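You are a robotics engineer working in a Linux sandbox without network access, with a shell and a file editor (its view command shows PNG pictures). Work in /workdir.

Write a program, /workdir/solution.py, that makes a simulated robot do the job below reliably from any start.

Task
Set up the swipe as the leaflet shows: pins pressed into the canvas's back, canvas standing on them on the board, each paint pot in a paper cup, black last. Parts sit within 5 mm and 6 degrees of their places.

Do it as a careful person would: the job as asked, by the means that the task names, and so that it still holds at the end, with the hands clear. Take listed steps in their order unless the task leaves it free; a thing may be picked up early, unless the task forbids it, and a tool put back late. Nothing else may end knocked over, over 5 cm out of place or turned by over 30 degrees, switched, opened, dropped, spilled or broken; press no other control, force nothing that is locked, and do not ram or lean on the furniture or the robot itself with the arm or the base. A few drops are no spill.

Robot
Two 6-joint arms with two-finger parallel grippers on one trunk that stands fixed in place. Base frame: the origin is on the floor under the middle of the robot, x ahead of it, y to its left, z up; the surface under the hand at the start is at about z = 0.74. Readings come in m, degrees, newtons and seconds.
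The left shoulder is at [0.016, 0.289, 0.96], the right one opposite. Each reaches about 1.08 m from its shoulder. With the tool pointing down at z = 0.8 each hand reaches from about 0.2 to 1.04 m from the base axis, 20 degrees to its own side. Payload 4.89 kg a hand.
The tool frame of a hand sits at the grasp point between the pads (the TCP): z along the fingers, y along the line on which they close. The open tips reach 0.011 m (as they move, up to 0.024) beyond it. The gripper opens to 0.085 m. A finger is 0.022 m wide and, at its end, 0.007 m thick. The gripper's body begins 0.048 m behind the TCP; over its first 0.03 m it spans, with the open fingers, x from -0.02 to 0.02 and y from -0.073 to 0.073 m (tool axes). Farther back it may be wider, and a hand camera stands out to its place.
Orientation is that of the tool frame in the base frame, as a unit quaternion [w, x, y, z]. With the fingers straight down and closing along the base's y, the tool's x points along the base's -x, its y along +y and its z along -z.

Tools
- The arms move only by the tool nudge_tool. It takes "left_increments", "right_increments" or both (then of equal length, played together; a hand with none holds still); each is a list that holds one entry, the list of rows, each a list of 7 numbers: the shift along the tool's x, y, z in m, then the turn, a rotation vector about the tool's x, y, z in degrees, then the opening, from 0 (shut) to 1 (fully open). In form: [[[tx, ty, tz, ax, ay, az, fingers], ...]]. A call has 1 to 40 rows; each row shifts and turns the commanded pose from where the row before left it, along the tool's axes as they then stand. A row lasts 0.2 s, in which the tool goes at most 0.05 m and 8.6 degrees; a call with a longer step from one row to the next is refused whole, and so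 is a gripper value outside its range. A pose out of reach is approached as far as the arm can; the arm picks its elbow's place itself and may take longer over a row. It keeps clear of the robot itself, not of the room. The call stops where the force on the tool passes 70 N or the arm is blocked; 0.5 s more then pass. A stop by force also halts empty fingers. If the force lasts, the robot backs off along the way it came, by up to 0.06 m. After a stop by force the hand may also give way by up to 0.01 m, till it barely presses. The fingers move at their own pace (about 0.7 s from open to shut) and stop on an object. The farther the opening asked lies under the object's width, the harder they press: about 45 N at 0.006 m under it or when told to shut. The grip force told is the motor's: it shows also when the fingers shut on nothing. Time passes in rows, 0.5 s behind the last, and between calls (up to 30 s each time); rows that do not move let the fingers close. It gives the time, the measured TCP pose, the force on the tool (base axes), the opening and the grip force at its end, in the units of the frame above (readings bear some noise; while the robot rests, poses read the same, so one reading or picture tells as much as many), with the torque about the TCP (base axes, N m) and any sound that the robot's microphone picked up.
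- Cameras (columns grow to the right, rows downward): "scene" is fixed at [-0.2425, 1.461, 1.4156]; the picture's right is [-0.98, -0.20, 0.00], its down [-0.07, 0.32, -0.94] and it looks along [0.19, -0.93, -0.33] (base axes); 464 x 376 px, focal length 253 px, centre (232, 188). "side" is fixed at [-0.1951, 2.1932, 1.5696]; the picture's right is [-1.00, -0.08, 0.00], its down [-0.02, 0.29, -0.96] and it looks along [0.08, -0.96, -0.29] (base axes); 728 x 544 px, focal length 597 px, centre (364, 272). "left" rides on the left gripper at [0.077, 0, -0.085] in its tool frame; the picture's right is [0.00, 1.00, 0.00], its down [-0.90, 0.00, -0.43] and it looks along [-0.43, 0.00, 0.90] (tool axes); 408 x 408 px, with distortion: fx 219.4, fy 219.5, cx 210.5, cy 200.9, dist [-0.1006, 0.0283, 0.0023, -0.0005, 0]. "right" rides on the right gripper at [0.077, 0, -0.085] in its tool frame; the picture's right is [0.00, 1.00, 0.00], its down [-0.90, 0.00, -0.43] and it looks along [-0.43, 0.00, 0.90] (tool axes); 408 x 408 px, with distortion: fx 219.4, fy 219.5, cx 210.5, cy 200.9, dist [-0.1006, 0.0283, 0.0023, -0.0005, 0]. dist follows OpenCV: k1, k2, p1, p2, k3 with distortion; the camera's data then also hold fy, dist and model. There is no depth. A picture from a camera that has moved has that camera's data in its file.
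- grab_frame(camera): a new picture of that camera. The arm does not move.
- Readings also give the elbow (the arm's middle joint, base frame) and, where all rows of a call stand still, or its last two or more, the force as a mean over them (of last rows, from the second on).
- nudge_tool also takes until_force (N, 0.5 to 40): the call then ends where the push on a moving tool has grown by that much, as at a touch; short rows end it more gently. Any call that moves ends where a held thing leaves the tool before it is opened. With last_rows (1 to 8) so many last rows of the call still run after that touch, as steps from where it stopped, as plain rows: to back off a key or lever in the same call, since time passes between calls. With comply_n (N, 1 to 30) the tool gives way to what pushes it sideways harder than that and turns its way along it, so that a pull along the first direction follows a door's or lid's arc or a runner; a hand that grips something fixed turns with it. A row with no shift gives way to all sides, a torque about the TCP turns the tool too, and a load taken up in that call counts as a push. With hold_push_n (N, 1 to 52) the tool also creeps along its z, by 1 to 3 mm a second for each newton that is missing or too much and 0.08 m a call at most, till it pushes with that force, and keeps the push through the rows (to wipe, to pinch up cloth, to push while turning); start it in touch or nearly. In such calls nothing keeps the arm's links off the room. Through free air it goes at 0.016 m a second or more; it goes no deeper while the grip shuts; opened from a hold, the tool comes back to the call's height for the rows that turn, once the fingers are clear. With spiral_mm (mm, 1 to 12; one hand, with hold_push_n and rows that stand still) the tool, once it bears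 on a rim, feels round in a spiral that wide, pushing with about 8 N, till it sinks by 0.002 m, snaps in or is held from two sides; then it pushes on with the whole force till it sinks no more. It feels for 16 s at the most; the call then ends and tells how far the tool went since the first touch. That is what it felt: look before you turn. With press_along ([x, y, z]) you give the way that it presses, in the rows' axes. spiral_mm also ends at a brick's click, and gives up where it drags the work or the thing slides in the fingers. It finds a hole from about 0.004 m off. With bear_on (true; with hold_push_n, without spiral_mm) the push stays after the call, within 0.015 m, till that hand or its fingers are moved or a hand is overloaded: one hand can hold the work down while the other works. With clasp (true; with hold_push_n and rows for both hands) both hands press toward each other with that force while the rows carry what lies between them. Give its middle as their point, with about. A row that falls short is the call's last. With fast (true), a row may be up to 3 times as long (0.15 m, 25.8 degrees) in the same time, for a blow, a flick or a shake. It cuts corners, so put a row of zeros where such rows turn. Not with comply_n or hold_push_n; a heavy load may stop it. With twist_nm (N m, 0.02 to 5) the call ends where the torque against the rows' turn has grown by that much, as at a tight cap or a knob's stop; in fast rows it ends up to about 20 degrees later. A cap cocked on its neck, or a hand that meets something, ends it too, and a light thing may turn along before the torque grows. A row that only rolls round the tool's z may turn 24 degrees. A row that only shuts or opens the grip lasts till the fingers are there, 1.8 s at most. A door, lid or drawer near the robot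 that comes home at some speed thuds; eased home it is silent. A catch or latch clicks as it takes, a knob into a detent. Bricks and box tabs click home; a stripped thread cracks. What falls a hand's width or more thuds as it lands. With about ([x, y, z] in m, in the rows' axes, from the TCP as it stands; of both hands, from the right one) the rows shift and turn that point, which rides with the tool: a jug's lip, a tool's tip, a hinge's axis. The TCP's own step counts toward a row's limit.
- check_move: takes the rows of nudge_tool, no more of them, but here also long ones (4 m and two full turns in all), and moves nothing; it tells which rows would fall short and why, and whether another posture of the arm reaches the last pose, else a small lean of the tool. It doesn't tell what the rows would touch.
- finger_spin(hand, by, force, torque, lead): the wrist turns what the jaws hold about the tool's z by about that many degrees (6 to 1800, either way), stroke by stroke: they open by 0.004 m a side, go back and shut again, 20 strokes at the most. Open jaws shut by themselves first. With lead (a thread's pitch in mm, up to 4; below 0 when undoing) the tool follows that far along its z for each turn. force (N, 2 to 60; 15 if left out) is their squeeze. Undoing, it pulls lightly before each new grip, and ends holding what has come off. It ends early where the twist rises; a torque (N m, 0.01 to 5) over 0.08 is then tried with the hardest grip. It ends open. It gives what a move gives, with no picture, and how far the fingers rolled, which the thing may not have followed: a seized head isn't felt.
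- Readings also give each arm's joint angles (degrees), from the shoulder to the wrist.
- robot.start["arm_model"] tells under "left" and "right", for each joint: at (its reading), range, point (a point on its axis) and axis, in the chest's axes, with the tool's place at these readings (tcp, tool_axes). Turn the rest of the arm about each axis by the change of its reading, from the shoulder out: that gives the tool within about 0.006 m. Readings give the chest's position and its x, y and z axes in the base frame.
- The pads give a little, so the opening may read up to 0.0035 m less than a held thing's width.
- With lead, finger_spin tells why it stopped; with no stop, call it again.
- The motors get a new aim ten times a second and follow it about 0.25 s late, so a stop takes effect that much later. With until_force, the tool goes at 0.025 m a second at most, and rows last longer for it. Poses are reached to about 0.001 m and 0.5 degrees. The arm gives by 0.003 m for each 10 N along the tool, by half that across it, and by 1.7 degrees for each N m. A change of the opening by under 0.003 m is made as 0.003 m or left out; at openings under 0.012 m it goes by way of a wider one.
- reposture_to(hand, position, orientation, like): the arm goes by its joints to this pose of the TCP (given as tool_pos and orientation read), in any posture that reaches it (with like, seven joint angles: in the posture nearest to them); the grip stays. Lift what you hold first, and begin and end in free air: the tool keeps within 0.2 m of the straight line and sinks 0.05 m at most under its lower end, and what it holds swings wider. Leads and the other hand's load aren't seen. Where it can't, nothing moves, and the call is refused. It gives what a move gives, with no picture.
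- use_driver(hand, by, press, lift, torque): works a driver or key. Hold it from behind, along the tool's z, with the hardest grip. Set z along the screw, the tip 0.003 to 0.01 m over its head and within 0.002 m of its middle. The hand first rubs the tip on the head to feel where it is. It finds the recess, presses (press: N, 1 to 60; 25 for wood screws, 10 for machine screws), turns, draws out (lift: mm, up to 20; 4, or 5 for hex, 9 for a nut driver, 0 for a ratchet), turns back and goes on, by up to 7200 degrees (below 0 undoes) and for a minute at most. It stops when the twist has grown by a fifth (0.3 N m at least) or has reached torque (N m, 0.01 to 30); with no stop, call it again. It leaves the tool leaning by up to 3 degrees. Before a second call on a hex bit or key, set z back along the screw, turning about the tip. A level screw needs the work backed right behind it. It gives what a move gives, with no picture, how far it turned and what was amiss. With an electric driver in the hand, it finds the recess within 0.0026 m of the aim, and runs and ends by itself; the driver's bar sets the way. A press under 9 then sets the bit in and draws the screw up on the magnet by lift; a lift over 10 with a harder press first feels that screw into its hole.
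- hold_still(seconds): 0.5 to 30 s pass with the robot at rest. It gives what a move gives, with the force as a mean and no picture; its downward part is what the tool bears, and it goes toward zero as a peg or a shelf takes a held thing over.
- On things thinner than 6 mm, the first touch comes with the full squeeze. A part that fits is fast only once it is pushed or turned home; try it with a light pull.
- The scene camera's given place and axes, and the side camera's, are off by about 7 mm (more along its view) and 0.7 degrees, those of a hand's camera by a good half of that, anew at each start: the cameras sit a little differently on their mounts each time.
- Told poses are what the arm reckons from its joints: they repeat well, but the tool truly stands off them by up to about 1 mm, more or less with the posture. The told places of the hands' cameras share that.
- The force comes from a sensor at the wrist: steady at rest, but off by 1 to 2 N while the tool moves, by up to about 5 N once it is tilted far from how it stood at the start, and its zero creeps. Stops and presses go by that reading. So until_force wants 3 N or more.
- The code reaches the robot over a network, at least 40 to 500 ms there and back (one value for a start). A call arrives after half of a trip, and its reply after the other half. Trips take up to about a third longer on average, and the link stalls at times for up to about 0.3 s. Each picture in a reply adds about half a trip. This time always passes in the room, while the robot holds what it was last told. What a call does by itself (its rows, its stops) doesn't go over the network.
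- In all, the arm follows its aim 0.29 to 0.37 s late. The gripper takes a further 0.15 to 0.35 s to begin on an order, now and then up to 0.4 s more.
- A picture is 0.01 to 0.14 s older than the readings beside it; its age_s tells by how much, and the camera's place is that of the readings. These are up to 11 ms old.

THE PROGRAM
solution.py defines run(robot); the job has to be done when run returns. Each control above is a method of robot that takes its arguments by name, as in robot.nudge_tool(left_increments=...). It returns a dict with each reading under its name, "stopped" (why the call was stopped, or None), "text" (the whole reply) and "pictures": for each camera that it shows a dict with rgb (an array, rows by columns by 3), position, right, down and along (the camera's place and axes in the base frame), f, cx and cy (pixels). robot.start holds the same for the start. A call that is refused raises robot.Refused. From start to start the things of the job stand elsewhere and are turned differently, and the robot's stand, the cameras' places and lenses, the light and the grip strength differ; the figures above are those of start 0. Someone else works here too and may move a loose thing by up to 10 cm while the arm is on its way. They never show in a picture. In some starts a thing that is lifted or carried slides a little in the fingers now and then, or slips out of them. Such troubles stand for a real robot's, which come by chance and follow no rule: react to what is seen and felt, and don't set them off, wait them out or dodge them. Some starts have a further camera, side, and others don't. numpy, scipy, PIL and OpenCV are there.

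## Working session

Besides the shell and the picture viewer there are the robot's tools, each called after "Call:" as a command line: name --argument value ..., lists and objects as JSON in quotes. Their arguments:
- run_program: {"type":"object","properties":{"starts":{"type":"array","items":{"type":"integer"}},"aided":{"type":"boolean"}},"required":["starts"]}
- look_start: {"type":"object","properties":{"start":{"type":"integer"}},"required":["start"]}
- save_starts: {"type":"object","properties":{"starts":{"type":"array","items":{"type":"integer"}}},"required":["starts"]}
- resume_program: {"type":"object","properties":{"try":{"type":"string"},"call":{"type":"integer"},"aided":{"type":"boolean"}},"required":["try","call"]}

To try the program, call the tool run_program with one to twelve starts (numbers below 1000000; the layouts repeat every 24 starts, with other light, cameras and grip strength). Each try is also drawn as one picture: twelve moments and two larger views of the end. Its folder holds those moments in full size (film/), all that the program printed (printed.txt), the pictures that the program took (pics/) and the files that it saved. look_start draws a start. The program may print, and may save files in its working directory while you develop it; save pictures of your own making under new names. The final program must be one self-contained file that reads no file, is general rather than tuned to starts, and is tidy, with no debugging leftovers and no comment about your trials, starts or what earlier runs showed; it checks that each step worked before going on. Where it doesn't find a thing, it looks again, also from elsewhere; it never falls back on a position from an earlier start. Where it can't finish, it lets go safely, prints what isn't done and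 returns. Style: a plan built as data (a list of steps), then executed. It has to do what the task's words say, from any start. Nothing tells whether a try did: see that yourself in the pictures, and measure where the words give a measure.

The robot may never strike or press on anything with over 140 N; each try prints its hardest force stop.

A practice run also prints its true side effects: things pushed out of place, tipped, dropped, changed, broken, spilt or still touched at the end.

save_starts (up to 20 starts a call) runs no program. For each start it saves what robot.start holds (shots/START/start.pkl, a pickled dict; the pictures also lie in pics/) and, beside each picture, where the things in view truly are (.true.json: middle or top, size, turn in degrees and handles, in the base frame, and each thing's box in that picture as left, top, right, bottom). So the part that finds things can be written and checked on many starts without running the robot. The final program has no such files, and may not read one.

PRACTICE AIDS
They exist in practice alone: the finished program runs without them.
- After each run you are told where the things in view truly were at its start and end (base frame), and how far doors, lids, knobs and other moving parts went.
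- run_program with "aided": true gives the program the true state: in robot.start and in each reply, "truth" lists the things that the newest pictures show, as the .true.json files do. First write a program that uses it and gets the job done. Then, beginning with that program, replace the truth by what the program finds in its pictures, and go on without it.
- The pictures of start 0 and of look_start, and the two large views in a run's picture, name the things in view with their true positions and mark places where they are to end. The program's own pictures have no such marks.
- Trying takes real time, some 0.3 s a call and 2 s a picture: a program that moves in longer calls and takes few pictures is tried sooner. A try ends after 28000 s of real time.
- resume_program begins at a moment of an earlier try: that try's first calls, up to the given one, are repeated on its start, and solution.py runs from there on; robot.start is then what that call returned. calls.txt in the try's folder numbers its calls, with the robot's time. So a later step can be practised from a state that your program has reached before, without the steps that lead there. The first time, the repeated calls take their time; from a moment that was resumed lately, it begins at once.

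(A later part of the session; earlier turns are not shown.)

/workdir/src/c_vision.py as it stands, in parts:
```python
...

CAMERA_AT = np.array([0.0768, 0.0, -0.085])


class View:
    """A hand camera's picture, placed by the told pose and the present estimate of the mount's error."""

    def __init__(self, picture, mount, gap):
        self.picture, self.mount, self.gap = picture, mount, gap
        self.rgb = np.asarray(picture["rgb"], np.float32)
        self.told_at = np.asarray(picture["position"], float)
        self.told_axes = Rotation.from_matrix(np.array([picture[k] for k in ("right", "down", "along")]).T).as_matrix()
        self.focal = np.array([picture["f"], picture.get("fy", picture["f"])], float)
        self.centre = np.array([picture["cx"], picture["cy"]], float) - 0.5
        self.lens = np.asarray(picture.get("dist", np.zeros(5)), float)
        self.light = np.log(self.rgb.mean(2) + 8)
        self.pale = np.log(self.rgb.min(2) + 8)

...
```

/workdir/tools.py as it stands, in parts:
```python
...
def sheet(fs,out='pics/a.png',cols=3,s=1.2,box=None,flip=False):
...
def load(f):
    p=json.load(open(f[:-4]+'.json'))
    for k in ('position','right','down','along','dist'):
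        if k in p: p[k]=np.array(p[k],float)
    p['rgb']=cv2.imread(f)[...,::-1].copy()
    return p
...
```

View /workdir/pics/a.png

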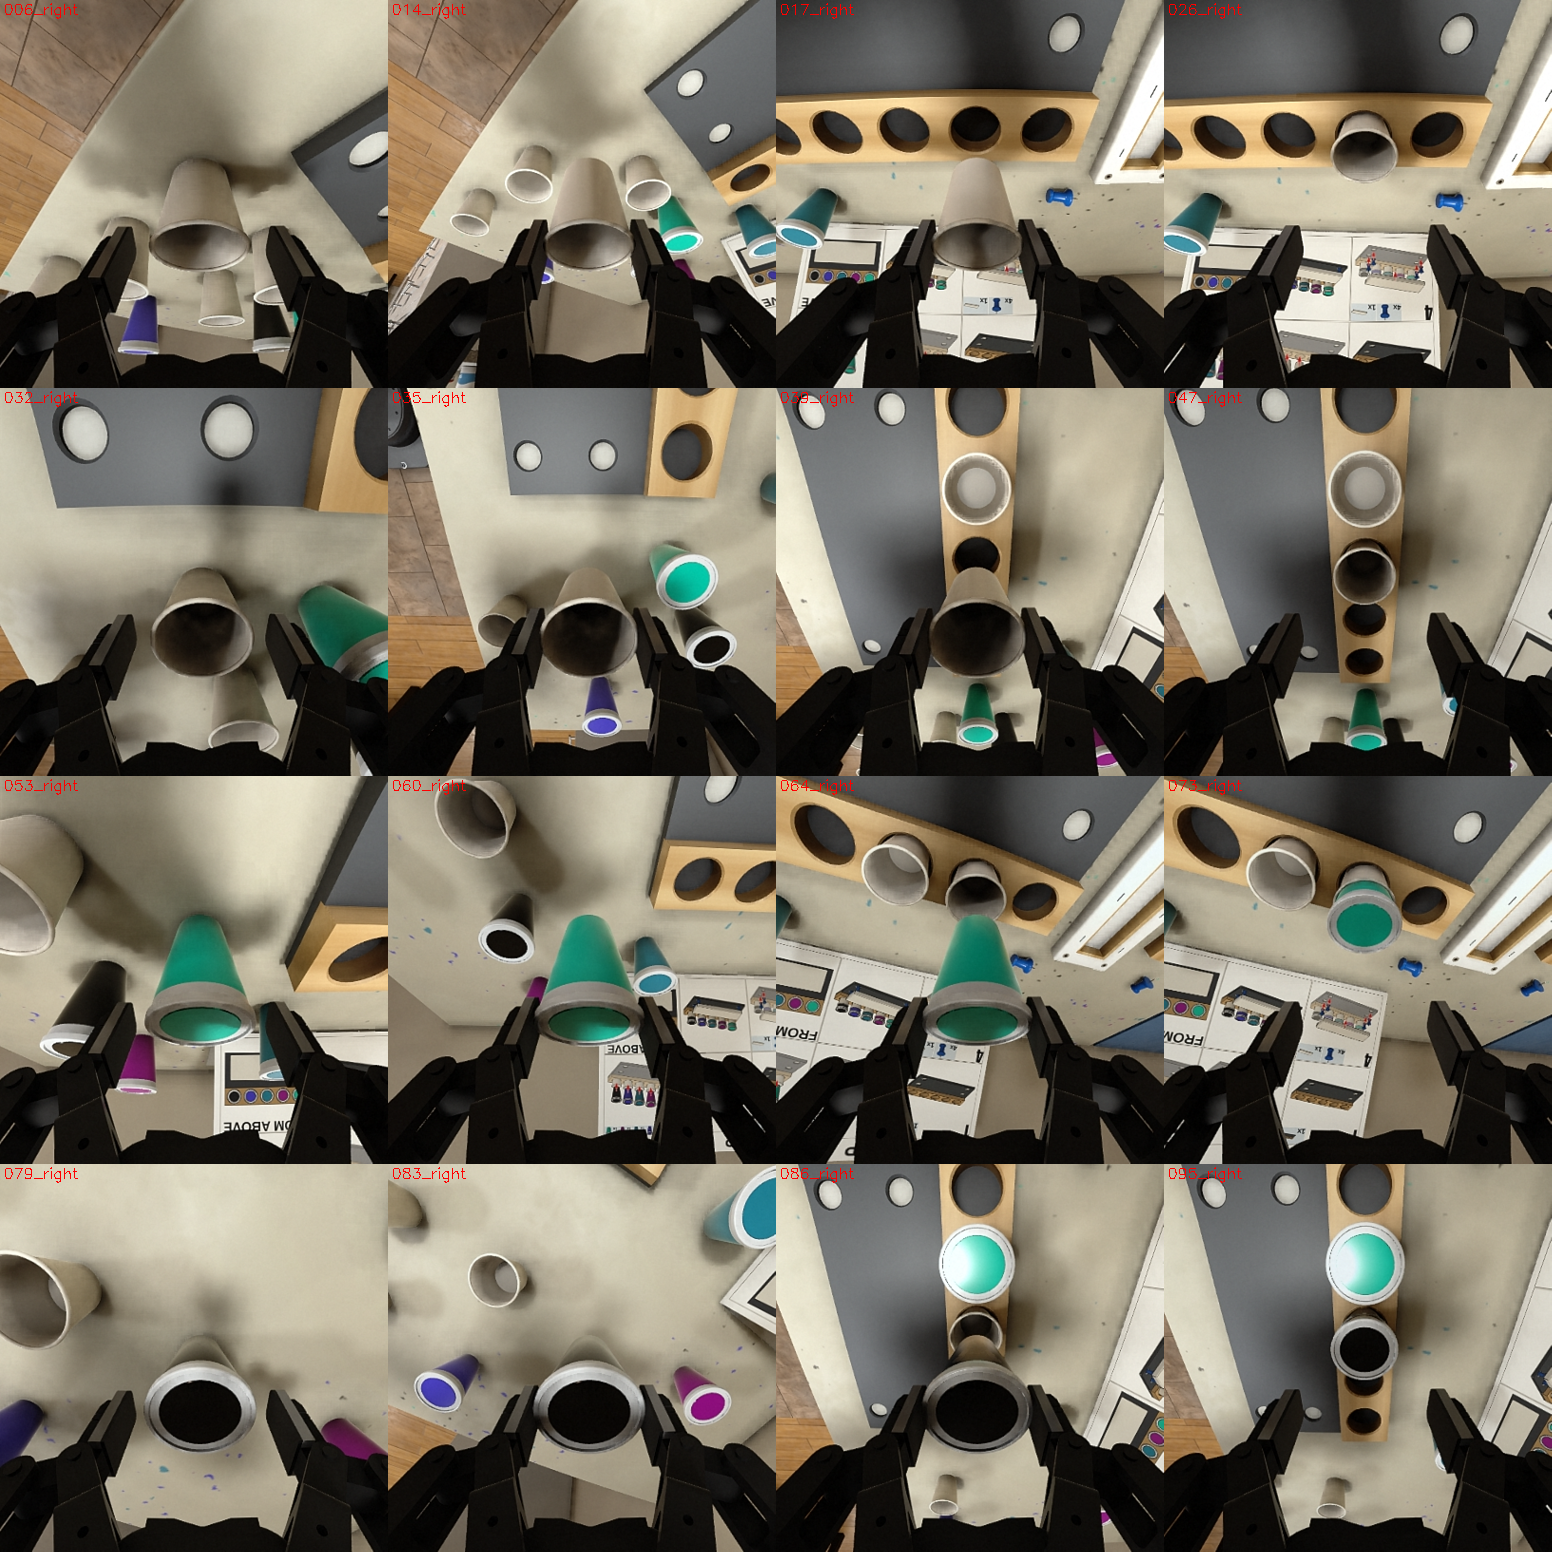

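```bash
cd /workdir; cat > src/a_geometry.py <<'E'
"""Sets up a paint swipe: pins into the canvas, canvas onto the board, cups into the rack, pots into the cups."""
import itertools
from dataclasses import dataclass

import cv2
import numpy as np
from scipy.ndimage import gaussian_filter1d
from scipy.optimize import least_squares, linear_sum_assignment
from scipy.spatial.transform import Rotation

# ---------------------------------------------------------------- the kit (metres; heights are in the base frame)

TABLE = 0.74

CANVAS_HALF, CANVAS_THICK, CANVAS_BAR = np.array([0.1525, 0.051]), 0.022, 0.03
CANVAS_BACK = TABLE + CANVAS_THICK
CORNERS = np.array([[-1, -1], [-1, 1], [1, -1], [1, 1]])
HOLES = CORNERS * [0.1385, 0.037]

# The board's frame lies amid its four spots; x runs along it and y points to the rack.
WELLS = np.array([[0.068 * k, 0.114] for k in range(-2, 3)])
SPOT_RADIUS, WELL_RADIUS = 0.012, 0.0237
SPOT_FLOOR, BOARD_TOP, WELL_EDGE, RACK_TOP, WELL_FLOOR = TABLE + np.array([0.0135, 0.016, 0.032, 0.034, 0.012])
LEAFLET_ORDER = ("green", "magenta", "teal", "violet", "black")

BLOCK_HALF, BLOCK_TOP = np.array([0.09, 0.024]), TABLE + 0.021

# A pin's outline as distances from its head's top and radii; its needle goes on to the full length.
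PIN_OUTLINE = np.array([[0, 9.6], [1, 10.3], [5.5, 10.3], [8, 6.5], [23.5, 7.3], [30, 13], [31, 13]]) / 1000
PIN_BODY, PIN_LENGTH, PIN_HEAD, PIN_SLOPE = 0.031, 0.044, 0.0103, 5.0

CUP_HIGH, CUP_RADIUS, CUP_FOOT = 0.055, 0.027, 0.02
POT_HIGH, POT_RADIUS, POT_FOOT, POT_RAISED = 0.076, 0.029, 0.0165, 0.005

UP = np.array([0.0, 0.0, 1.0])
FINGERS_DOWN = np.diag([-1.0, 1.0, -1.0])


class Trouble(Exception):
    """Something didn't work out; the step is to be tried again."""


# ---------------------------------------------------------------- geometry

def unit(v):
    v = np.asarray(v, float)
    return v / np.linalg.norm(v, axis=-1, keepdims=True)


def rot(axis, deg):
    """Rotation matrices about the axis "x", "y" or "z"."""
    i = "xyz".index(axis)
    j, k = (i + 1) % 3, (i + 2) % 3
    angle = np.radians(deg)
    matrix = np.zeros(np.shape(angle) + (3, 3))
    matrix[..., i, i] = 1
    matrix[..., j, j] = matrix[..., k, k] = np.cos(angle)
    matrix[..., k, j], matrix[..., j, k] = np.sin(angle), -np.sin(angle)
    return matrix


def turn_of(matrix):
    """Rotation vector of a matrix, in degrees."""
    return np.degrees(Rotation.from_matrix(matrix).as_rotvec())


def turn_by(vector):
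    return Rotation.from_rotvec(np.radians(vector)).as_matrix()


def turn_onto(a, b):
    """The shortest rotation that takes one direction to another."""
    axis = np.cross(a, b)
    return turn_by(axis / (np.linalg.norm(axis) + 1e-12) * angle_between(a, b))


def angle_between(a, b):
    return float(np.degrees(np.arctan2(np.linalg.norm(np.cross(a, b)), np.dot(a, b))))


def heading(deg, rise=0.0):
    return (rot("z", deg) @ rot("y", -rise))[..., 0]


def bearing(v):
    return float(np.degrees(np.arctan2(v[1], v[0])))


def wrap(deg, period=360):
    return (deg + period / 2) % period - period / 2


def at_height(xy, z):
    xy = np.asarray(xy, float)[..., :2]
    return np.concatenate([xy, np.full(xy.shape[:-1] + (1,), z)], -1)


def apart(a, b):
    """Distance in the table's plane."""
    return np.linalg.norm(np.asarray(a)[..., :2] - np.asarray(b)[..., :2], axis=-1)


def placed(frame, local):
    """Points of a flat frame (x, y, yaw) in the base frame."""
    return np.asarray(local, float) @ rot("z", frame[2])[:2, :2].T + frame[:2]


def fit_frame(local, seen):
    """The flat frame that takes the local points nearest to the seen ones."""
    local, seen = np.asarray(local, float), np.asarray(seen, float)[:, :2]
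    a, b = local - local.mean(0), seen - seen.mean(0)
    yaw = bearing([np.sum(a * b), np.sum(a[:, 0] * b[:, 1] - a[:, 1] * b[:, 0])])
    return np.array([*(seen.mean(0) - rot("z", yaw)[:2, :2] @ local.mean(0)), yaw])


def facing(yaw, lean=0.0):
    """Tool pointing down, leaned toward the bearing yaw; the camera rides on the side away from that bearing."""
    return rot("z", yaw) @ rot("y", -np.asarray(lean, float)) @ FINGERS_DOWN


def spokes(count):
    return heading(np.arange(count) * 360 / count)


def lattice(*axes):
    """All combinations of the given values, as rows."""
    return np.array(list(itertools.product(*axes)), float)

E
cat > src/b_arms.py <<'E'

# ---------------------------------------------------------------- arms

SHOULDER = np.array([0.06, 0.42, 0.96])
MIRROR = {"left": np.array([1.0, 1.0, 1.0]), "right": np.array([1.0, -1.0, 1.0])}
UPPER_ARM, FOREARM, WRIST_SIDE, WRIST_OUT, TOOL_LENGTH = 0.425, 0.392, 0.134, 0.1, 0.242
JOINT_RANGE = np.array([[-100, 100], [-40, 105], [10, 155], [0, 268], [25, 155], [-171, 171]])
FULL_GAP = 0.085
CAMERA_AT = np.array([0.0768, 0.0, -0.085])


def joints_for(side, at, axes):
    """Joint angles for tool poses, with the elbow up; not a number where a pose is out of reach."""
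    flip = MIRROR[side]
    axes = axes * flip * flip[:, None]
    wrist = at * flip - TOOL_LENGTH * axes[..., 2] - SHOULDER
    radius = np.hypot(wrist[..., 0], wrist[..., 1])
    with np.errstate(invalid="ignore"):
        pan = np.arctan2(wrist[..., 1], wrist[..., 0]) + np.arcsin(WRIST_SIDE / radius)
        local = rot("z", -np.degrees(pan)) @ axes @ FINGERS_DOWN
        pitch = np.arctan2(local[..., 0, 2], local[..., 2, 2])
        out = np.sqrt(radius ** 2 - WRIST_SIDE ** 2) - WRIST_OUT * np.cos(pitch)
        up = wrist[..., 2] + WRIST_OUT * np.sin(pitch)
        elbow = np.arccos((out ** 2 + up ** 2 - UPPER_ARM ** 2 - FOREARM ** 2) / (2 * UPPER_ARM * FOREARM))
    lift = np.arctan2(out, up) - np.arctan2(FOREARM * np.sin(elbow), UPPER_ARM + FOREARM * np.cos(elbow))
    swing = np.arccos(np.clip(local[..., 1, 2], -1, 1))
    roll = np.arctan2(local[..., 1, 0], local[..., 1, 1])
    return np.degrees(np.stack([-pan, lift, elbow, lift + elbow - pitch, swing, roll], -1))


def axes_for(side, joints):
    """The tool's axes at these joint angles."""
    pan, lift, elbow, bend, swing, roll = np.moveaxis(joints, -1, 0)
    axes = rot("z", -pan) @ rot("y", lift + elbow - bend) @ rot("x", swing - 90) @ rot("z", roll) @ FINGERS_DOWN
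    return axes * MIRROR[side] * MIRROR[side][:, None]


def ease(side, at, axes):
    """Degrees that the joint nearest to its limit has left at tool poses; negative where the arm can't take them."""
    joints = joints_for(side, at, axes)
    room = np.minimum(joints - JOINT_RANGE[:, 0], JOINT_RANGE[:, 1] - joints).min(-1)
    folded = 275 - joints[..., 3] - np.maximum(np.abs(joints[..., 4] - 90) - 25, 0)
    return np.nan_to_num(np.minimum(room, folded), nan=-99.0)


def tip_reach(gap):
    """How far the fingertips stand beyond the TCP."""
    return np.sqrt(0.0575 ** 2 - (gap / 2 - 0.0055) ** 2) - 0.0336


def hand_points(gap):
    """Points on the skin of the fingers, the gripper and the camera, in the tool's frame."""
    inner, tip = gap / 2, tip_reach(gap)
    finger = [lattice([-0.011, -0.0055, 0, 0.0055, 0.011], [inner, inner + 0.008], tip - np.array([0, 0.008, 0.016])),
              lattice([-0.0135, 0, 0.0135], [inner + 0.013], [tip - 0.022]),
              lattice([-0.0135, 0, 0.0135], [inner + 0.022], [tip - 0.034]),
              lattice([-0.02, 0, 0.02], [inner + 0.013, inner + 0.031], [tip - 0.047]),
              lattice([-0.02, 0.02], [0.03, 0.05, 0.07], [-0.06, -0.085])]
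    body = [at_height(0.045 * spokes(12), z) for z in (-0.068, -0.11, -0.15)]
    wrist = [at_height(0.06 * spokes(12), z) for z in (-0.19, -0.24, -0.29)]
    camera = CAMERA_AT + lattice(*[[-0.02, 0, 0.02]] * 3)
    return np.vstack([*finger, np.vstack(finger) * [1, -1, 1], *body, *wrist, camera])


class Hand:
    """One arm, with the pose that it was last told, what it carries and what is known of its camera's mount."""

    def __init__(self, robot, side):
        self.robot, self.side, self.reply = robot, side, robot.start
        self.at, self.axes = self.measured()
        self.opening = min(self.gap, FULL_GAP)
        self.load = np.zeros((0, 3))
        self.mount = np.zeros(6)

    def measured(self):
        w, x, y, z = self.reply[self.side + "_orientation"]
        return np.array(self.reply[self.side + "_tool_pos"], float), Rotation.from_quat([x, y, z, w]).as_matrix()

    @property
    def gap(self):
        return float(self.reply[self.side + "_finger_gap"])

    @property
    def squeeze(self):
        return float(self.reply[self.side + "_gripper_force"])

    @property
    def force(self):
        return np.array(self.reply[self.side + "_contact_force"], float)

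    def play(self, poses, pace=0.04, still=2, **options):
        """Goes straight from pose to pose (None pauses); tells why the move was stopped, if it was."""
        rest = [0.0] * 6 + [float(np.clip(self.opening / FULL_GAP, 0, 1))]
        rows, at, axes = [], self.at, self.axes
        for pose in poses:
            if pose is None:
                rows.append((rest, at, axes))
                continue
            shift, turn = pose[0] - at, turn_of(axes.T @ pose[1])
            count = int(max(np.linalg.norm(shift) / pace, np.linalg.norm(turn) / 8)) + 1
            for _ in range(count):
                row = [*map(float, axes.T @ shift / count), *map(float, turn / count), rest[6]]
                at, axes = at + shift / count, axes @ turn_by(turn / count)
                rows.append((row, at, axes))
        rows += [(rest, at, axes)] * still
        for first in range(0, len(rows), 40):
            part = rows[first:first + 40]
            self.reply = self.robot.nudge_tool(**{self.side + "_increments": [[row for row, _, _ in part]]}, **options)
            self.at, self.axes = part[-1][1:]
            trace(self)
            if self.reply["stopped"] or np.linalg.norm(self.measured()[0] - self.at) > 0.02:
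                self.at, self.axes = self.measured()
                return self.reply["stopped"] or "fell short"
        return None

    def go(self, at, axes=None, pace=0.04):
        self.follow([(np.asarray(at, float), self.axes if axes is None else axes)], pace)

    def follow(self, poses, pace=0.04):
        stopped = self.play(poses, pace)
        if stopped:
            raise Trouble(f"the {self.side} arm didn't get through: {stopped}")

    def feel(self, at, force, pace=0.004):
        """Goes toward a point till the push has grown by a force; tells whether it met something."""
        return self.play([(np.asarray(at, float), self.axes)], pace, until_force=force) is not None

    def fingers(self, gap):
        self.opening = gap
        self.play([], still=1)

    def travel(self, at, axes, floor, upright=False):
        """Goes up till hand and load are above the floor's height, across, and down to a pose."""
        start, goal = joints_for(self.side, self.at, self.axes), joints_for(self.side, at, axes)
        if np.isnan(goal).any():
            raise Trouble(f"the {self.side} arm can't reach {np.round(at, 3)}")
        if np.isnan(start).any():
            start = np.delete(self.reply[self.side + "_joint angles"], 2)
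        count = int(max(np.abs(goal - start).max() / 6, np.linalg.norm(at - self.at) / 0.035)) + 1
        shares = np.linspace(0, 1, count + 1)
        turns = axes_for(self.side, start + shares[:, None] * (goal - start))
        places = self.at + shares[:, None] * (at - self.at)
        if upright:
            spins = turns @ self.axes.T
            yaws = np.degrees(np.arctan2(spins[:, 1, 0] - spins[:, 0, 1], spins[:, 0, 0] + spins[:, 1, 1]))
            level = rot("z", yaws) @ self.axes
            if (ease(self.side, places, level) > 0).all():
                turns = level
        lowest = (turns[:, 2] @ np.vstack([hand_points(self.opening), self.load]).T).min(1)
        places[:, 2] = np.maximum(places[:, 2], floor - lowest)
        for _ in range(15):
            short = np.nan_to_num(joints_for(self.side, places, turns)[:, 2]) < JOINT_RANGE[2, 0]
            places[short, :2] += 0.004 * unit((SHOULDER * MIRROR[self.side] - places[short])[:, :2])
        poses = list(zip(places, turns))
        rise = [None] * 2 * int(places[0, 2] > self.at[2] + 0.005)
        sink = [None] * 2 * int(places[-1, 2] > at[2] + 0.005)
        self.follow(poses[:1] + rise + poses[1:] + sink + [(at, axes)])

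    def look(self):
        self.reply = self.robot.grab_frame(camera=self.side)
        return View(self.reply["pictures"][self.side], self.mount, self.gap, *self.measured())


def outlook(target, distance, yaw, lean):
    """The tool pose from which the hand's camera has a point in the clear part of its picture."""
    axes = facing(yaw, lean)
    return target - axes @ (CAMERA_AT + distance * heading(180, 80)), axes

E
python - <<'E'
import re
s=open('/workdir/src/c_vision.py').read()
s=s.replace('''CAMERA_AT = np.array([0.0768, 0.0, -0.085])


''','''
''')
s=s.replace('''    def __init__(self, picture, mount, gap):
        self.picture, self.mount, self.gap = picture, mount, gap
''','''    def __init__(self, picture, mount, gap, tool_at, tool_axes):
        self.mount, self.gap, self.tool_at, self.tool_axes = mount, gap, tool_at, tool_axes
''')
s=s.replace('''        self.told_at = np.asarray(picture["position"], float)
''','''        self.told_at = tool_at + tool_axes @ CAMERA_AT
''')
s=re.sub(r'def spokes\(count\):.*?\n\n\n','',s,flags=re.S)
open('/workdir/src/c_vision.py','w').write(s)
E
cat > debug.py <<'E'


import pickle, time as _time
def trace(h):
    p,R=h.measured(); L=h.reply
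    extra=[l for l in L['text'].split('\n') if not l.startswith(('left','right','chest','time_s','truth','stopped')) and l.strip()]
    print(f"  . {L['time_s']:.1f} {h.side[0]} {p} e{np.round((p-h.at)*1000,1)} F{h.force} g{h.gap} {h.squeeze} {(L['stopped'] or '')[:50]}",*[e[:150] for e in extra])
_look=Hand.look
_n=[0]
def _saved_look(self):
    v=_look(self); _n[0]+=1
    pic={k:x for k,x in self.reply['pictures'][self.side].items()}
    pickle.dump(dict(picture=pic,mount=self.mount.copy(),gap=v.gap,at=v.tool_at,axes=v.tool_axes,side=self.side,truth=self.reply.get('truth')),open(f'v{_n[0]:03d}.pkl','wb'))
    print(f'  look v{_n[0]:03d} {self.side} t={self.reply["time_s"]:.1f}')
    v.number=_n[0]
    return v
Hand.look=_saved_look
E
cat > main.py <<'E'

def run(robot):
    L,R=Hand(robot,'left'),Hand(robot,'right')
    for h in (L,R):
        o=R if h is L else L
        s=MIRROR[h.side][1]
        o.travel(np.array([0.55,-0.5*s,1.05]),facing(0),0.87)
        for y in (0.42,0.1):
            h.travel(*outlook(np.array([0.85,s*y+(0 if h is L else -0.06),TABLE]),0.43,0,8),0.87); h.look()
        for x,y,yaw,lean in ((0.72,0.3,0,-5),(0.98,0.3,0,20)) if h is L else ((0.72,-0.45,0,-5),(0.98,-0.4,0,20)):
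            h.travel(*outlook(np.array([x,y,TABLE]),0.33,yaw,lean),0.87); h.look()
        for yaw,lean,d in ((0,0,0.3),(80,-5,0.28),(-80,-5,0.28),(0,30,0.28),):
            h.travel(*outlook(np.array([0.82,-0.04,TABLE]),d,yaw,lean),0.87); h.look()
E
cat src/*.py debug.py main.py > solution.py
cat > dev.py <<'E'
import glob,json,pickle,time,os
exec(''.join(open(f).read() for f in sorted(glob.glob('/workdir/src/*.py'))))
from tools import sheet,load,pics,truth
np.set_printoptions(precision=4,suppress=True,linewidth=200)
def trace(h): pass
def rundir(run): return glob.glob(f'/workdir/runs/{run:03d}_*')[0]
def VP(run,n,mount=None):
    f=glob.glob(f'{rundir(run)}/**/v{n:03d}.pkl',recursive=True)[0]
    d=pickle.load(open(f,'rb')); v=View(d['picture'],d['mount'] if mount is None else mount,d['gap'],d['at'],d['axes']); v.side=d['side']; v.truth=d['truth']; v.number=n; return v
def bgr(v): return np.ascontiguousarray(v.rgb[...,::-1]).astype(np.uint8)
def show(run,ns,cols=3,s=1.2,**k):
    ims=[]
    for n in ns:
        im=bgr(VP(run,n)); cv2.putText(im,f'{run}/{n}',(3,14),0,0.45,(0,0,255),1); ims.append(im)
    sheet(ims,cols=cols,s=s,**k)
E
python - <<'E'
exec(open('/workdir/dev.py').read())
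print(tip_reach(np.array([0,0.012,0.021,0.045,0.05,0.085])))
for side in ('left','right'):
  for yaw,lean,d in ((0,0,0.3),(80,-5,0.28),(-80,-5,0.28),(0,30,0.28),):
    p,R=outlook(np.array([0.82,-0.04,TABLE]),d,yaw,lean); j=joints_for(side,p,R); print(p,j.round(),ease(side,p,R),np.abs(axes_for(side,j)-R).max())
E
```

```text
[0.0236 0.0239 0.0237 0.0213 0.0205 0.0104]
[ 0.8447 -0.04    0.9504] [22. nan nan nan 90. 22.] -99.0 nan
[0.8278 0.004  0.9276] [18. 59. 33. 92. 85. 98.] 22.571143828098997 1.1102230246251565e-16
[ 0.8278 -0.084   0.9276] [ 26.  nan  nan  nan  94. -54.] -99.0 nan
[ 0.749  -0.04    0.9193] [ 28.  42.  77. 146. 104.  25.] 51.225607128704894 2.7755575615628914e-16
[ 0.8447 -0.04    0.9504] [17. 61. 26. 87. 90. 17.] 15.93472809768721 1.768383454283092e-17
[0.8278 0.004  0.9276] [ 21.  67.  16.  80.  94. -59.] 6.038801202205679 1.1622647289044608e-16
[ 0.8278 -0.084   0.9276] [13. 52. 46. 98. 85. 93.] 36.09702682746583 1.1102230246251565e-16
[ 0.749  -0.04    0.9193] [ 22.  37.  87. 152. 101.  20.] 53.98103775277805 1.1586236013195177e-16
```

```bash
cd /workdir; python - <<'E'
s=open('/workdir/src/b_arms.py').read()
i=s.index('\n\ndef outlook')
s=s[:i]+'''
    def peer(self, target, distance, yaw=0.0, lean=0.0):
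        """Takes a picture of a point from about the given side, leaning the hand outward as far as its reach needs."""
        outward = rot("z", bearing(target - SHOULDER * MIRROR[self.side]))
        axes = outward @ rot("y", -np.arange(0.0, 60, 4)) @ outward.T @ facing(yaw, lean)
        places = target - axes @ (CAMERA_AT + distance * heading(180, 80))
        fits = np.flatnonzero(ease(self.side, places, axes) > 10)
        if not len(fits):
            raise Trouble(f"the {self.side} camera can't be brought to {np.round(target, 2)}")
        self.travel(places[fits[0]], axes[fits[0]], OVERHEAD)
        return self.look()

'''
s=s.replace("FULL_GAP = 0.085\n","FULL_GAP = 0.085\nOVERHEAD = TABLE + 0.115\n")
open('/workdir/src/b_arms.py','w').write(s)
E
cat > main.py <<'E'

def run(robot):
    L,R=Hand(robot,'left'),Hand(robot,'right')
    for h in (L,R):
        o=R if h is L else L
        s=MIRROR[h.side][1]
        o.travel(np.array([0.55,-0.5*s,1.05]),facing(0),0.87)
        for y in (0.42,0.1):
            h.peer(np.array([0.85,s*y+(0 if h is L else -0.06),TABLE]),0.43,0,8)
        for x,y,yaw,lean in ((0.72,0.3,0,-5),(0.98,0.3,0,20)) if h is L else ((0.72,-0.45,0,-5),(0.98,-0.4,0,20)):
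            h.peer(np.array([x,y,TABLE]),0.33,yaw,lean)
        for yaw,lean,d in ((0,0,0.3),(80,-5,0.28),(-80,-5,0.28),(0,30,0.28),):
            h.peer(np.array([0.82,-0.04,TABLE]),d,yaw,lean)
E
cat src/*.py debug.py main.py > solution.py
```

```text
(no output)
```

Call:
run_program --starts '[1,2,3]'

```text
start 1: the program crashed; ended at 8 s after 3 calls; force stops 0; side effects: none; picture: runs/014_start1/film.png
truly, at the start (base frame, m): narrow canvas middle [0.912, 0.281, 0.751], turned 1.0 degrees; small paper cup middle [0.714, -0.229, 0.768], turned 6.0 degrees; green paint pot middle [1.036, -0.112, 0.778], turned 39.0 degrees; small paper cup middle [0.726, -0.312, 0.768], turned 7.0 degrees; magenta paint pot middle [1.031, -0.314, 0.778], turned -4.0 degrees; small paper cup middle [0.798, -0.425, 0.768], turned 97.0 degrees; teal paint pot middle [0.901, -0.229, 0.778], turned 2.0 degrees; small paper cup middle [0.799, -0.224, 0.768], turned -1.0 degrees; violet paint pot middle [0.917, -0.432, 0.778], turned 38.0 degrees; small paper cup middle [0.862, -0.314, 0.768], turned 15.0 degrees; black paint pot middle [0.943, -0.315, 0.778], turned 5.0 degrees; blue push pin middle [0.695, 0.217, 0.752], turned -163.0 degrees; blue push pin middle [0.688, 0.384, 0.752], turned -139.0 degrees; blue push pin middle [0.895, 0.472, 0.752], turned -107.0 degrees; blue push pin middle [1.062, 0.419, 0.752], turned 52.0 degrees; pouring board middle [0.846, 0.01, 0.757], turned -90.0 degrees
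truly, at the end (base frame, m): narrow canvas middle [0.912, 0.281, 0.751], turned 1.0 degrees; small paper cup middle [0.714, -0.229, 0.768], turned 6.0 degrees; green paint pot middle [1.036, -0.112, 0.778], turned 39.0 degrees; small paper cup middle [0.726, -0.312, 0.768], turned 7.0 degrees; magenta paint pot middle [1.031, -0.314, 0.778], turned -4.0 degrees; small paper cup middle [0.798, -0.425, 0.768], turned 97.0 degrees; teal paint pot middle [0.901, -0.229, 0.778], turned 2.0 degrees; small paper cup middle [0.799, -0.224, 0.768], turned -1.0 degrees; violet paint pot middle [0.917, -0.432, 0.778], turned 38.0 degrees; small paper cup middle [0.862, -0.314, 0.768], turned 15.0 degrees; black paint pot middle [0.943, -0.315, 0.778], turned 5.0 degrees; blue push pin middle [0.695, 0.217, 0.752], turned -163.0 degrees; blue push pin middle [0.688, 0.384, 0.752], turned -139.0 degrees; blue push pin middle [0.895, 0.472, 0.752], turned -107.0 degrees; blue push pin middle [1.062, 0.419, 0.752], turned 52.0 degrees; pin block middle [0.847, 0.4, 0.75], turned -90.0 degrees
  . 3.5 r [ 0.5499 -0.4997  1.0496] e[-0.1  0.3 -0.4] F[ 0.3 -0.1  0.7] g0.0851 0.1 
  . 7.6 l [0.8048 0.4199 1.0757] e[-0.2 -0.1  0.2] F[-0.1 -0.2  0.2] g0.0851 0.0 
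Traceback (most recent call last):
  File "solution.py", line 505, in run
    h.peer(np.array([0.85,s*y+(0 if h is L else -0.06),TABLE]),0.43,0,8)
    ~~~~~~^^^^^^^^^^^^^^^^^^^^^^^^^^^^^^^^^^^^^^^^^^^^^^^^^^^^^^^^^^^^^^
  File "solution.py", line 301, in peer
    return self.look()
           ~~~~~~~~~^^
  File "solution.py", line 490, in _saved_look
    v=_look(self); _n[0]+=1
  File "solution.py", line 290, in look
    return View(self.reply["pictures"][self.side], self.mount, self.gap, *self.measured())
                                                               ^^^^^^^^
  File "solution.py", line 210, in gap
    return float(self.reply[self.side + "_finger_gap"])
                 ~~~~~~~~~~^^^^^^^^^^^^^^^^^^^^^^^^^^^
KeyError: 'left_finger_gap'

start 2: the program crashed; ended at 7 s after 3 calls; force stops 0; side effects: none; picture: runs/014_start2/film.png
truly, at the start (base frame, m): narrow canvas middle [0.802, 0.235, 0.751], turned 0.0 degrees; small paper cup middle [0.649, -0.286, 0.768], turned 14.0 degrees; green paint pot middle [0.971, -0.292, 0.778], turned 2.0 degrees; small paper cup middle [0.677, -0.368, 0.768], turned 9.0 degrees; magenta paint pot middle [1.055, -0.337, 0.778], turned -151.0 degrees; small paper cup middle [0.717, -0.503, 0.768], turned -9.0 degrees; teal paint pot middle [0.855, -0.278, 0.778], turned -2.0 degrees; small paper cup middle [0.645, -0.182, 0.768], turned -3.0 degrees; violet paint pot middle [0.901, -0.565, 0.778], turned 131.0 degrees; small paper cup middle [0.772, -0.328, 0.768], turned 22.0 degrees; black paint pot middle [0.86, -0.425, 0.778], turned -19.0 degrees; blue push pin middle [0.739, 0.43, 0.752], turned -113.0 degrees; blue push pin middle [0.627, 0.335, 0.752], turned 118.0 degrees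; blue push pin middle [0.989, 0.435, 0.752], turned 69.0 degrees; blue push pin middle [1.071, 0.353, 0.752], turned 24.0 degrees; pin block middle [0.797, 0.35, 0.75], turned -90.0 degrees
truly, at the end (base frame, m): narrow canvas middle [0.802, 0.235, 0.751], turned 0.0 degrees; small paper cup middle [0.649, -0.286, 0.768], turned 14.0 degrees; green paint pot middle [0.971, -0.292, 0.778], turned 2.0 degrees; small paper cup middle [0.677, -0.368, 0.768], turned 9.0 degrees; magenta paint pot middle [1.055, -0.337, 0.778], turned -151.0 degrees; small paper cup middle [0.717, -0.503, 0.768], turned -9.0 degrees; teal paint pot middle [0.855, -0.278, 0.778], turned -2.0 degrees; small paper cup middle [0.645, -0.182, 0.768], turned -3.0 degrees; violet paint pot middle [0.901, -0.565, 0.778], turned 131.0 degrees; small paper cup middle [0.772, -0.328, 0.768], turned 22.0 degrees; black paint pot middle [0.86, -0.425, 0.778], turned -19.0 degrees; blue push pin middle [0.739, 0.43, 0.752], turned -113.0 degrees; blue push pin middle [0.627, 0.335, 0.752], turned 118.0 degrees; blue push pin middle [0.989, 0.435, 0.752], turned 69.0 degrees; blue push pin middle [1.071, 0.353, 0.752], turned 24.0 degrees; pin block middle [0.797, 0.35, 0.75], turned -90.0 degrees
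  . 3.1 r [ 0.5503 -0.4998  1.0503] e[0.3 0.2 0.3] F[0.1 0.9 0.2] g0.0852 0.0 
  . 6.2 l [0.8053 0.42   1.0754] e[ 0.3  0.  -0.1] F[-0.6 -0.5  0.5] g0.0852 0.1 
Traceback (most recent call last):
  File "solution.py", line 505, in run
    h.peer(np.array([0.85,s*y+(0 if h is L else -0.06),TABLE]),0.43,0,8)
    ~~~~~~^^^^^^^^^^^^^^^^^^^^^^^^^^^^^^^^^^^^^^^^^^^^^^^^^^^^^^^^^^^^^^
  File "solution.py", line 301, in peer
    return self.look()
           ~~~~~~~~~^^
  File "solution.py", line 490, in _saved_look
    v=_look(self); _n[0]+=1
  File "solution.py", line 290, in look
    return View(self.reply["pictures"][self.side], self.mount, self.gap, *self.measured())
                                                               ^^^^^^^^
  File "solution.py", line 210, in gap
    return float(self.reply[self.side + "_finger_gap"])
                 ~~~~~~~~~~^^^^^^^^^^^^^^^^^^^^^^^^^^^
KeyError: 'left_finger_gap'

start 3: the program crashed; ended at 7 s after 3 calls; force stops 0; side effects: none; picture: runs/014_start3/film.png
truly, at the start (base frame, m): narrow canvas middle [0.814, 0.236, 0.751], turned -4.0 degrees; small paper cup middle [0.659, -0.281, 0.768], turned -1.0 degrees; green paint pot middle [1.015, -0.302, 0.778], turned 9.0 degrees; small paper cup middle [0.649, -0.369, 0.768], turned 8.0 degrees; magenta paint pot middle [0.961, -0.384, 0.778], turned -98.0 degrees; small paper cup middle [0.814, -0.512, 0.768], turned -15.0 degrees; teal paint pot middle [0.871, -0.299, 0.778], turned 176.0 degrees; small paper cup middle [0.789, -0.295, 0.768], turned -20.0 degrees; violet paint pot middle [0.698, -0.555, 0.778], turned -145.0 degrees; small paper cup middle [0.746, -0.38, 0.768], turned 25.0 degrees; black paint pot middle [0.872,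 -0.385, 0.778], turned 18.0 degrees; blue push pin middle [0.686, 0.463, 0.752], turned -178.0 degrees; blue push pin middle [0.644, 0.36, 0.752], turned 164.0 degrees; blue push pin middle [1.044, 0.357, 0.752], turned 78.0 degrees; blue push pin middle [0.882, 0.4, 0.752], turned -162.0 degrees; pin block middle [0.787, 0.365, 0.75], turned -84.0 degrees
truly, at the end (base frame, m): narrow canvas middle [0.814, 0.236, 0.751], turned -4.0 degrees; small paper cup middle [0.659, -0.281, 0.768], turned -1.0 degrees; green paint pot middle [1.015, -0.302, 0.778], turned 9.0 degrees; small paper cup middle [0.649, -0.369, 0.768], turned 8.0 degrees; magenta paint pot middle [0.961, -0.384, 0.778], turned -98.0 degrees; small paper cup middle [0.814, -0.512, 0.768], turned -15.0 degrees; teal paint pot middle [0.871, -0.299, 0.778], turned 176.0 degrees; small paper cup middle [0.789, -0.295, 0.768], turned -20.0 degrees; violet paint pot middle [0.698, -0.555, 0.778], turned -145.0 degrees; small paper cup middle [0.746, -0.38, 0.768], turned 25.0 degrees; black paint pot middle [0.872, -0.385, 0.778], turned 18.0 degrees; blue push pin middle [0.686, 0.463, 0.752], turned -178.0 degrees; blue push pin middle [0.644, 0.36, 0.752], turned 164.0 degrees; blue push pin middle [1.044, 0.357, 0.752], turned 78.0 degrees; blue push pin middle [0.882, 0.4, 0.752], turned -162.0 degrees; pin block middle [0.787, 0.365, 0.75], turned -84.0 degrees
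  . 3.0 r [ 0.5508 -0.4998  1.05  ] e[0.8 0.2 0. ] F[-0.2  1.   0.4] g0.0853 0.1 
  . 6.9 l [0.8051 0.4208 1.0752] e[ 0.1  0.8 -0.3] F[ 0.1 -0.3  0.3] g0.0853 0.0 
Traceback (most recent call last):
  File "solution.py", line 505, in run
    h.peer(np.array([0.85,s*y+(0 if h is L else -0.06),TABLE]),0.43,0,8)
    ~~~~~~^^^^^^^^^^^^^^^^^^^^^^^^^^^^^^^^^^^^^^^^^^^^^^^^^^^^^^^^^^^^^^
  File "solution.py", line 301, in peer
    return self.look()
           ~~~~~~~~~^^
  File "solution.py", line 490, in _saved_look
    v=_look(self); _n[0]+=1
  File "solution.py", line 290, in look
    return View(self.reply["pictures"][self.side], self.mount, self.gap, *self.measured())
                                                               ^^^^^^^^
  File "solution.py", line 210, in gap
    return float(self.reply[self.side + "_finger_gap"])
                 ~~~~~~~~~~^^^^^^^^^^^^^^^^^^^^^^^^^^^
KeyError: 'left_finger_gap'
```

```bash
cd /workdir; ls runs; ls runs/014*; cut -c1-150 runs/014*/printed.txt | head -20
```

```text
003_start0
004_start0
005_start0
006_start0
007_start0
008_start0
009_start0
010_start0
011_start0
012_start0
013_start0
014_start1
014_start2
014_start3
runs/014_start1:
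calls.txt
film
film.png
pics
printed.txt
solution.py

runs/014_start2:
calls.txt
film
film.png
pics
printed.txt
solution.py

runs/014_start3:
calls.txt
film
film.png
pics
printed.txt
solution.py
  . 3.5 r [ 0.5499 -0.4997  1.0496] e[-0.1  0.3 -0.4] F[ 0.3 -0.1  0.7] g0.0851 0.1 
  . 7.6 l [0.8048 0.4199 1.0757] e[-0.2 -0.1  0.2] F[-0.1 -0.2  0.2] g0.0851 0.0 
Traceback (most recent call last):
  File "solution.py", line 505, in run
    h.peer(np.array([0.85,s*y+(0 if h is L else -0.06),TABLE]),0.43,0,8)
    ~~~~~~^^^^^^^^^^^^^^^^^^^^^^^^^^^^^^^^^^^^^^^^^^^^^^^^^^^^^^^^^^^^^^
  File "solution.py", line 301, in peer
    return self.look()
           ~~~~~~~~~^^
  File "solution.py", line 490, in _saved_look
    v=_look(self); _n[0]+=1
  File "solution.py", line 290, in look
    return View(self.reply["pictures"][self.side], self.mount, self.gap, *self.measured())
                                                               ^^^^^^^^
  File "solution.py", line 210, in gap
    return float(self.reply[self.side + "_finger_gap"])
```

```bash
cd /workdir; python - <<'E'
s=open('/workdir/src/b_arms.py').read()
s=s.replace('''        self.reply = self.robot.grab_frame(camera=self.side)
        return View(self.reply["pictures"][self.side], self.mount, self.gap, *self.measured())''','''        picture = self.robot.grab_frame(camera=self.side)["pictures"][self.side]
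        return View(picture, self.mount, self.gap, *self.measured())''')
open('/workdir/src/b_arms.py','w').write(s)
E
cat > debug.py <<'E'


import pickle, builtins, time as _time
np.set_printoptions(precision=4,suppress=True,linewidth=200)
_log=open('log.txt','w',buffering=1)
def note(*a): builtins.print(*a,file=_log)
def print(*a): builtins.print(*a); note('>>',*a)
def trace(h):
    p,R=h.measured(); L=h.reply
    extra=[l for l in L['text'].split('\n') if not l.startswith(('left','right','chest','time_s','truth','stopped')) and l.strip()]
    note(f"  . {L['time_s']:.1f} {h.side[0]} {p} e{np.round((p-h.at)*1000,1)} F{h.force} g{h.gap} {h.squeeze} {(L['stopped'] or '')[:50]}",*[e[:150] for e in extra])
_n=[0]
def _saved_look(self):
    r=self.robot.grab_frame(camera=self.side); pic=r['pictures'][self.side]; _n[0]+=1
    v=View(pic,self.mount,self.gap,*self.measured())
    pickle.dump(dict(picture=pic,mount=self.mount.copy(),gap=v.gap,at=v.tool_at,axes=v.tool_axes,side=self.side,truth=r.get('truth')),open(f'v{_n[0]:03d}.pkl','wb'))
    note(f'  look v{_n[0]:03d} {self.side}')
    v.number=_n[0]; v.truth=r.get('truth')
    return v
Hand.look=_saved_look
E
cat >> dev.py <<'E'
def note(*a): pass
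E
sed -i 's#def rundir(run): .*#def rundir(run): return glob.glob(f"/workdir/runs/{run:03d}_*" if isinstance(run,int) else f"/workdir/runs/{run}")[0]#' dev.py
cat src/*.py debug.py main.py > solution.py
```

```text
(no output)
```

Call:
run_program --starts '[1]' --aided true

```text
start 1: the program ran to its end; ended at 87 s after 34 calls; force stops 0; side effects: none; picture: runs/015_start1/film.png
truly, at the start (base frame, m): narrow canvas middle [0.912, 0.281, 0.751], turned 1.0 degrees; small paper cup middle [0.714, -0.229, 0.768], turned 6.0 degrees; green paint pot middle [1.036, -0.112, 0.778], turned 39.0 degrees; small paper cup middle [0.726, -0.312, 0.768], turned 7.0 degrees; magenta paint pot middle [1.031, -0.314, 0.778], turned -4.0 degrees; small paper cup middle [0.798, -0.425, 0.768], turned 97.0 degrees; teal paint pot middle [0.901, -0.229, 0.778], turned 2.0 degrees; small paper cup middle [0.799, -0.224, 0.768], turned -1.0 degrees; violet paint pot middle [0.917, -0.432, 0.778], turned 38.0 degrees; small paper cup middle [0.862, -0.314, 0.768], turned 15.0 degrees; black paint pot middle [0.943, -0.315, 0.778], turned 5.0 degrees; blue push pin middle [0.695, 0.217, 0.752], turned -163.0 degrees; blue push pin middle [0.688, 0.384, 0.752], turned -139.0 degrees; blue push pin middle [0.895, 0.472, 0.752], turned -107.0 degrees; blue push pin middle [1.062, 0.419, 0.752], turned 52.0 degrees; pouring board middle [0.846, 0.01, 0.757], turned -90.0 degrees
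truly, at the end (base frame, m): narrow canvas middle [0.912, 0.281, 0.751], turned 1.0 degrees; small paper cup middle [0.714, -0.229, 0.768], turned 6.0 degrees; green paint pot middle [1.036, -0.112, 0.778], turned 39.0 degrees; small paper cup middle [0.726, -0.312, 0.768], turned 7.0 degrees; magenta paint pot middle [1.031, -0.314, 0.778], turned -4.0 degrees; small paper cup middle [0.798, -0.425, 0.768], turned 97.0 degrees; teal paint pot middle [0.901, -0.229, 0.778], turned 2.0 degrees; small paper cup middle [0.799, -0.224, 0.768], turned -1.0 degrees; violet paint pot middle [0.917, -0.432, 0.778], turned 38.0 degrees; small paper cup middle [0.862, -0.314, 0.768], turned 15.0 degrees; black paint pot middle [0.943, -0.315, 0.778], turned 5.0 degrees; blue push pin middle [1.062, 0.419, 0.752], turned 52.0 degrees; pouring board middle [0.846, 0.01, 0.757], turned -90.0 degrees; pin block middle [0.847, 0.4, 0.75], turned -90.0 degrees
```

```bash
cd /workdir; ls runs/015*; cut -c1-150 runs/015*/log.txt | head -8; python -c "
exec(open('dev.py').read()); show(15,range(1,17),cols=4,s=0.95)"
```

```text
calls.txt
film
film.png
log.txt
pics
printed.txt
solution.py
v001.pkl
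v002.pkl
v003.pkl
v004.pkl
v005.pkl
v006.pkl
v007.pkl
v008.pkl
v009.pkl
v010.pkl
v011.pkl
v012.pkl
v013.pkl
v014.pkl
v015.pkl
v016.pkl
  . 3.5 r [ 0.5504 -0.4999  1.0498] e[ 0.4  0.1 -0.2] F[0.3 0.1 0.6] g0.0851 0.1 
  . 7.5 l [0.805  0.4199 1.0756] e[-0.  -0.1  0.1] F[ 0.   0.  -0.3] g0.0851 0.0 
  look v001 left
  . 12.1 l [0.8045 0.0998 1.0757] e[-0.5 -0.2  0.2] F[ 0.3  0.1 -0.1] g0.0851 0.1 
  look v002 left
  . 15.8 l [0.7601 0.3001 0.9771] e[-0.2  0.1 -0.3] F[ 0.  -0.5  0. ] g0.0851 0.0 
  look v003 left
  . 19.3 l [0.916  0.2999 0.9722] e[-0.2 -0.1  0. ] F[ 0.  -0.7  0.7] g0.0851 0.0 
```

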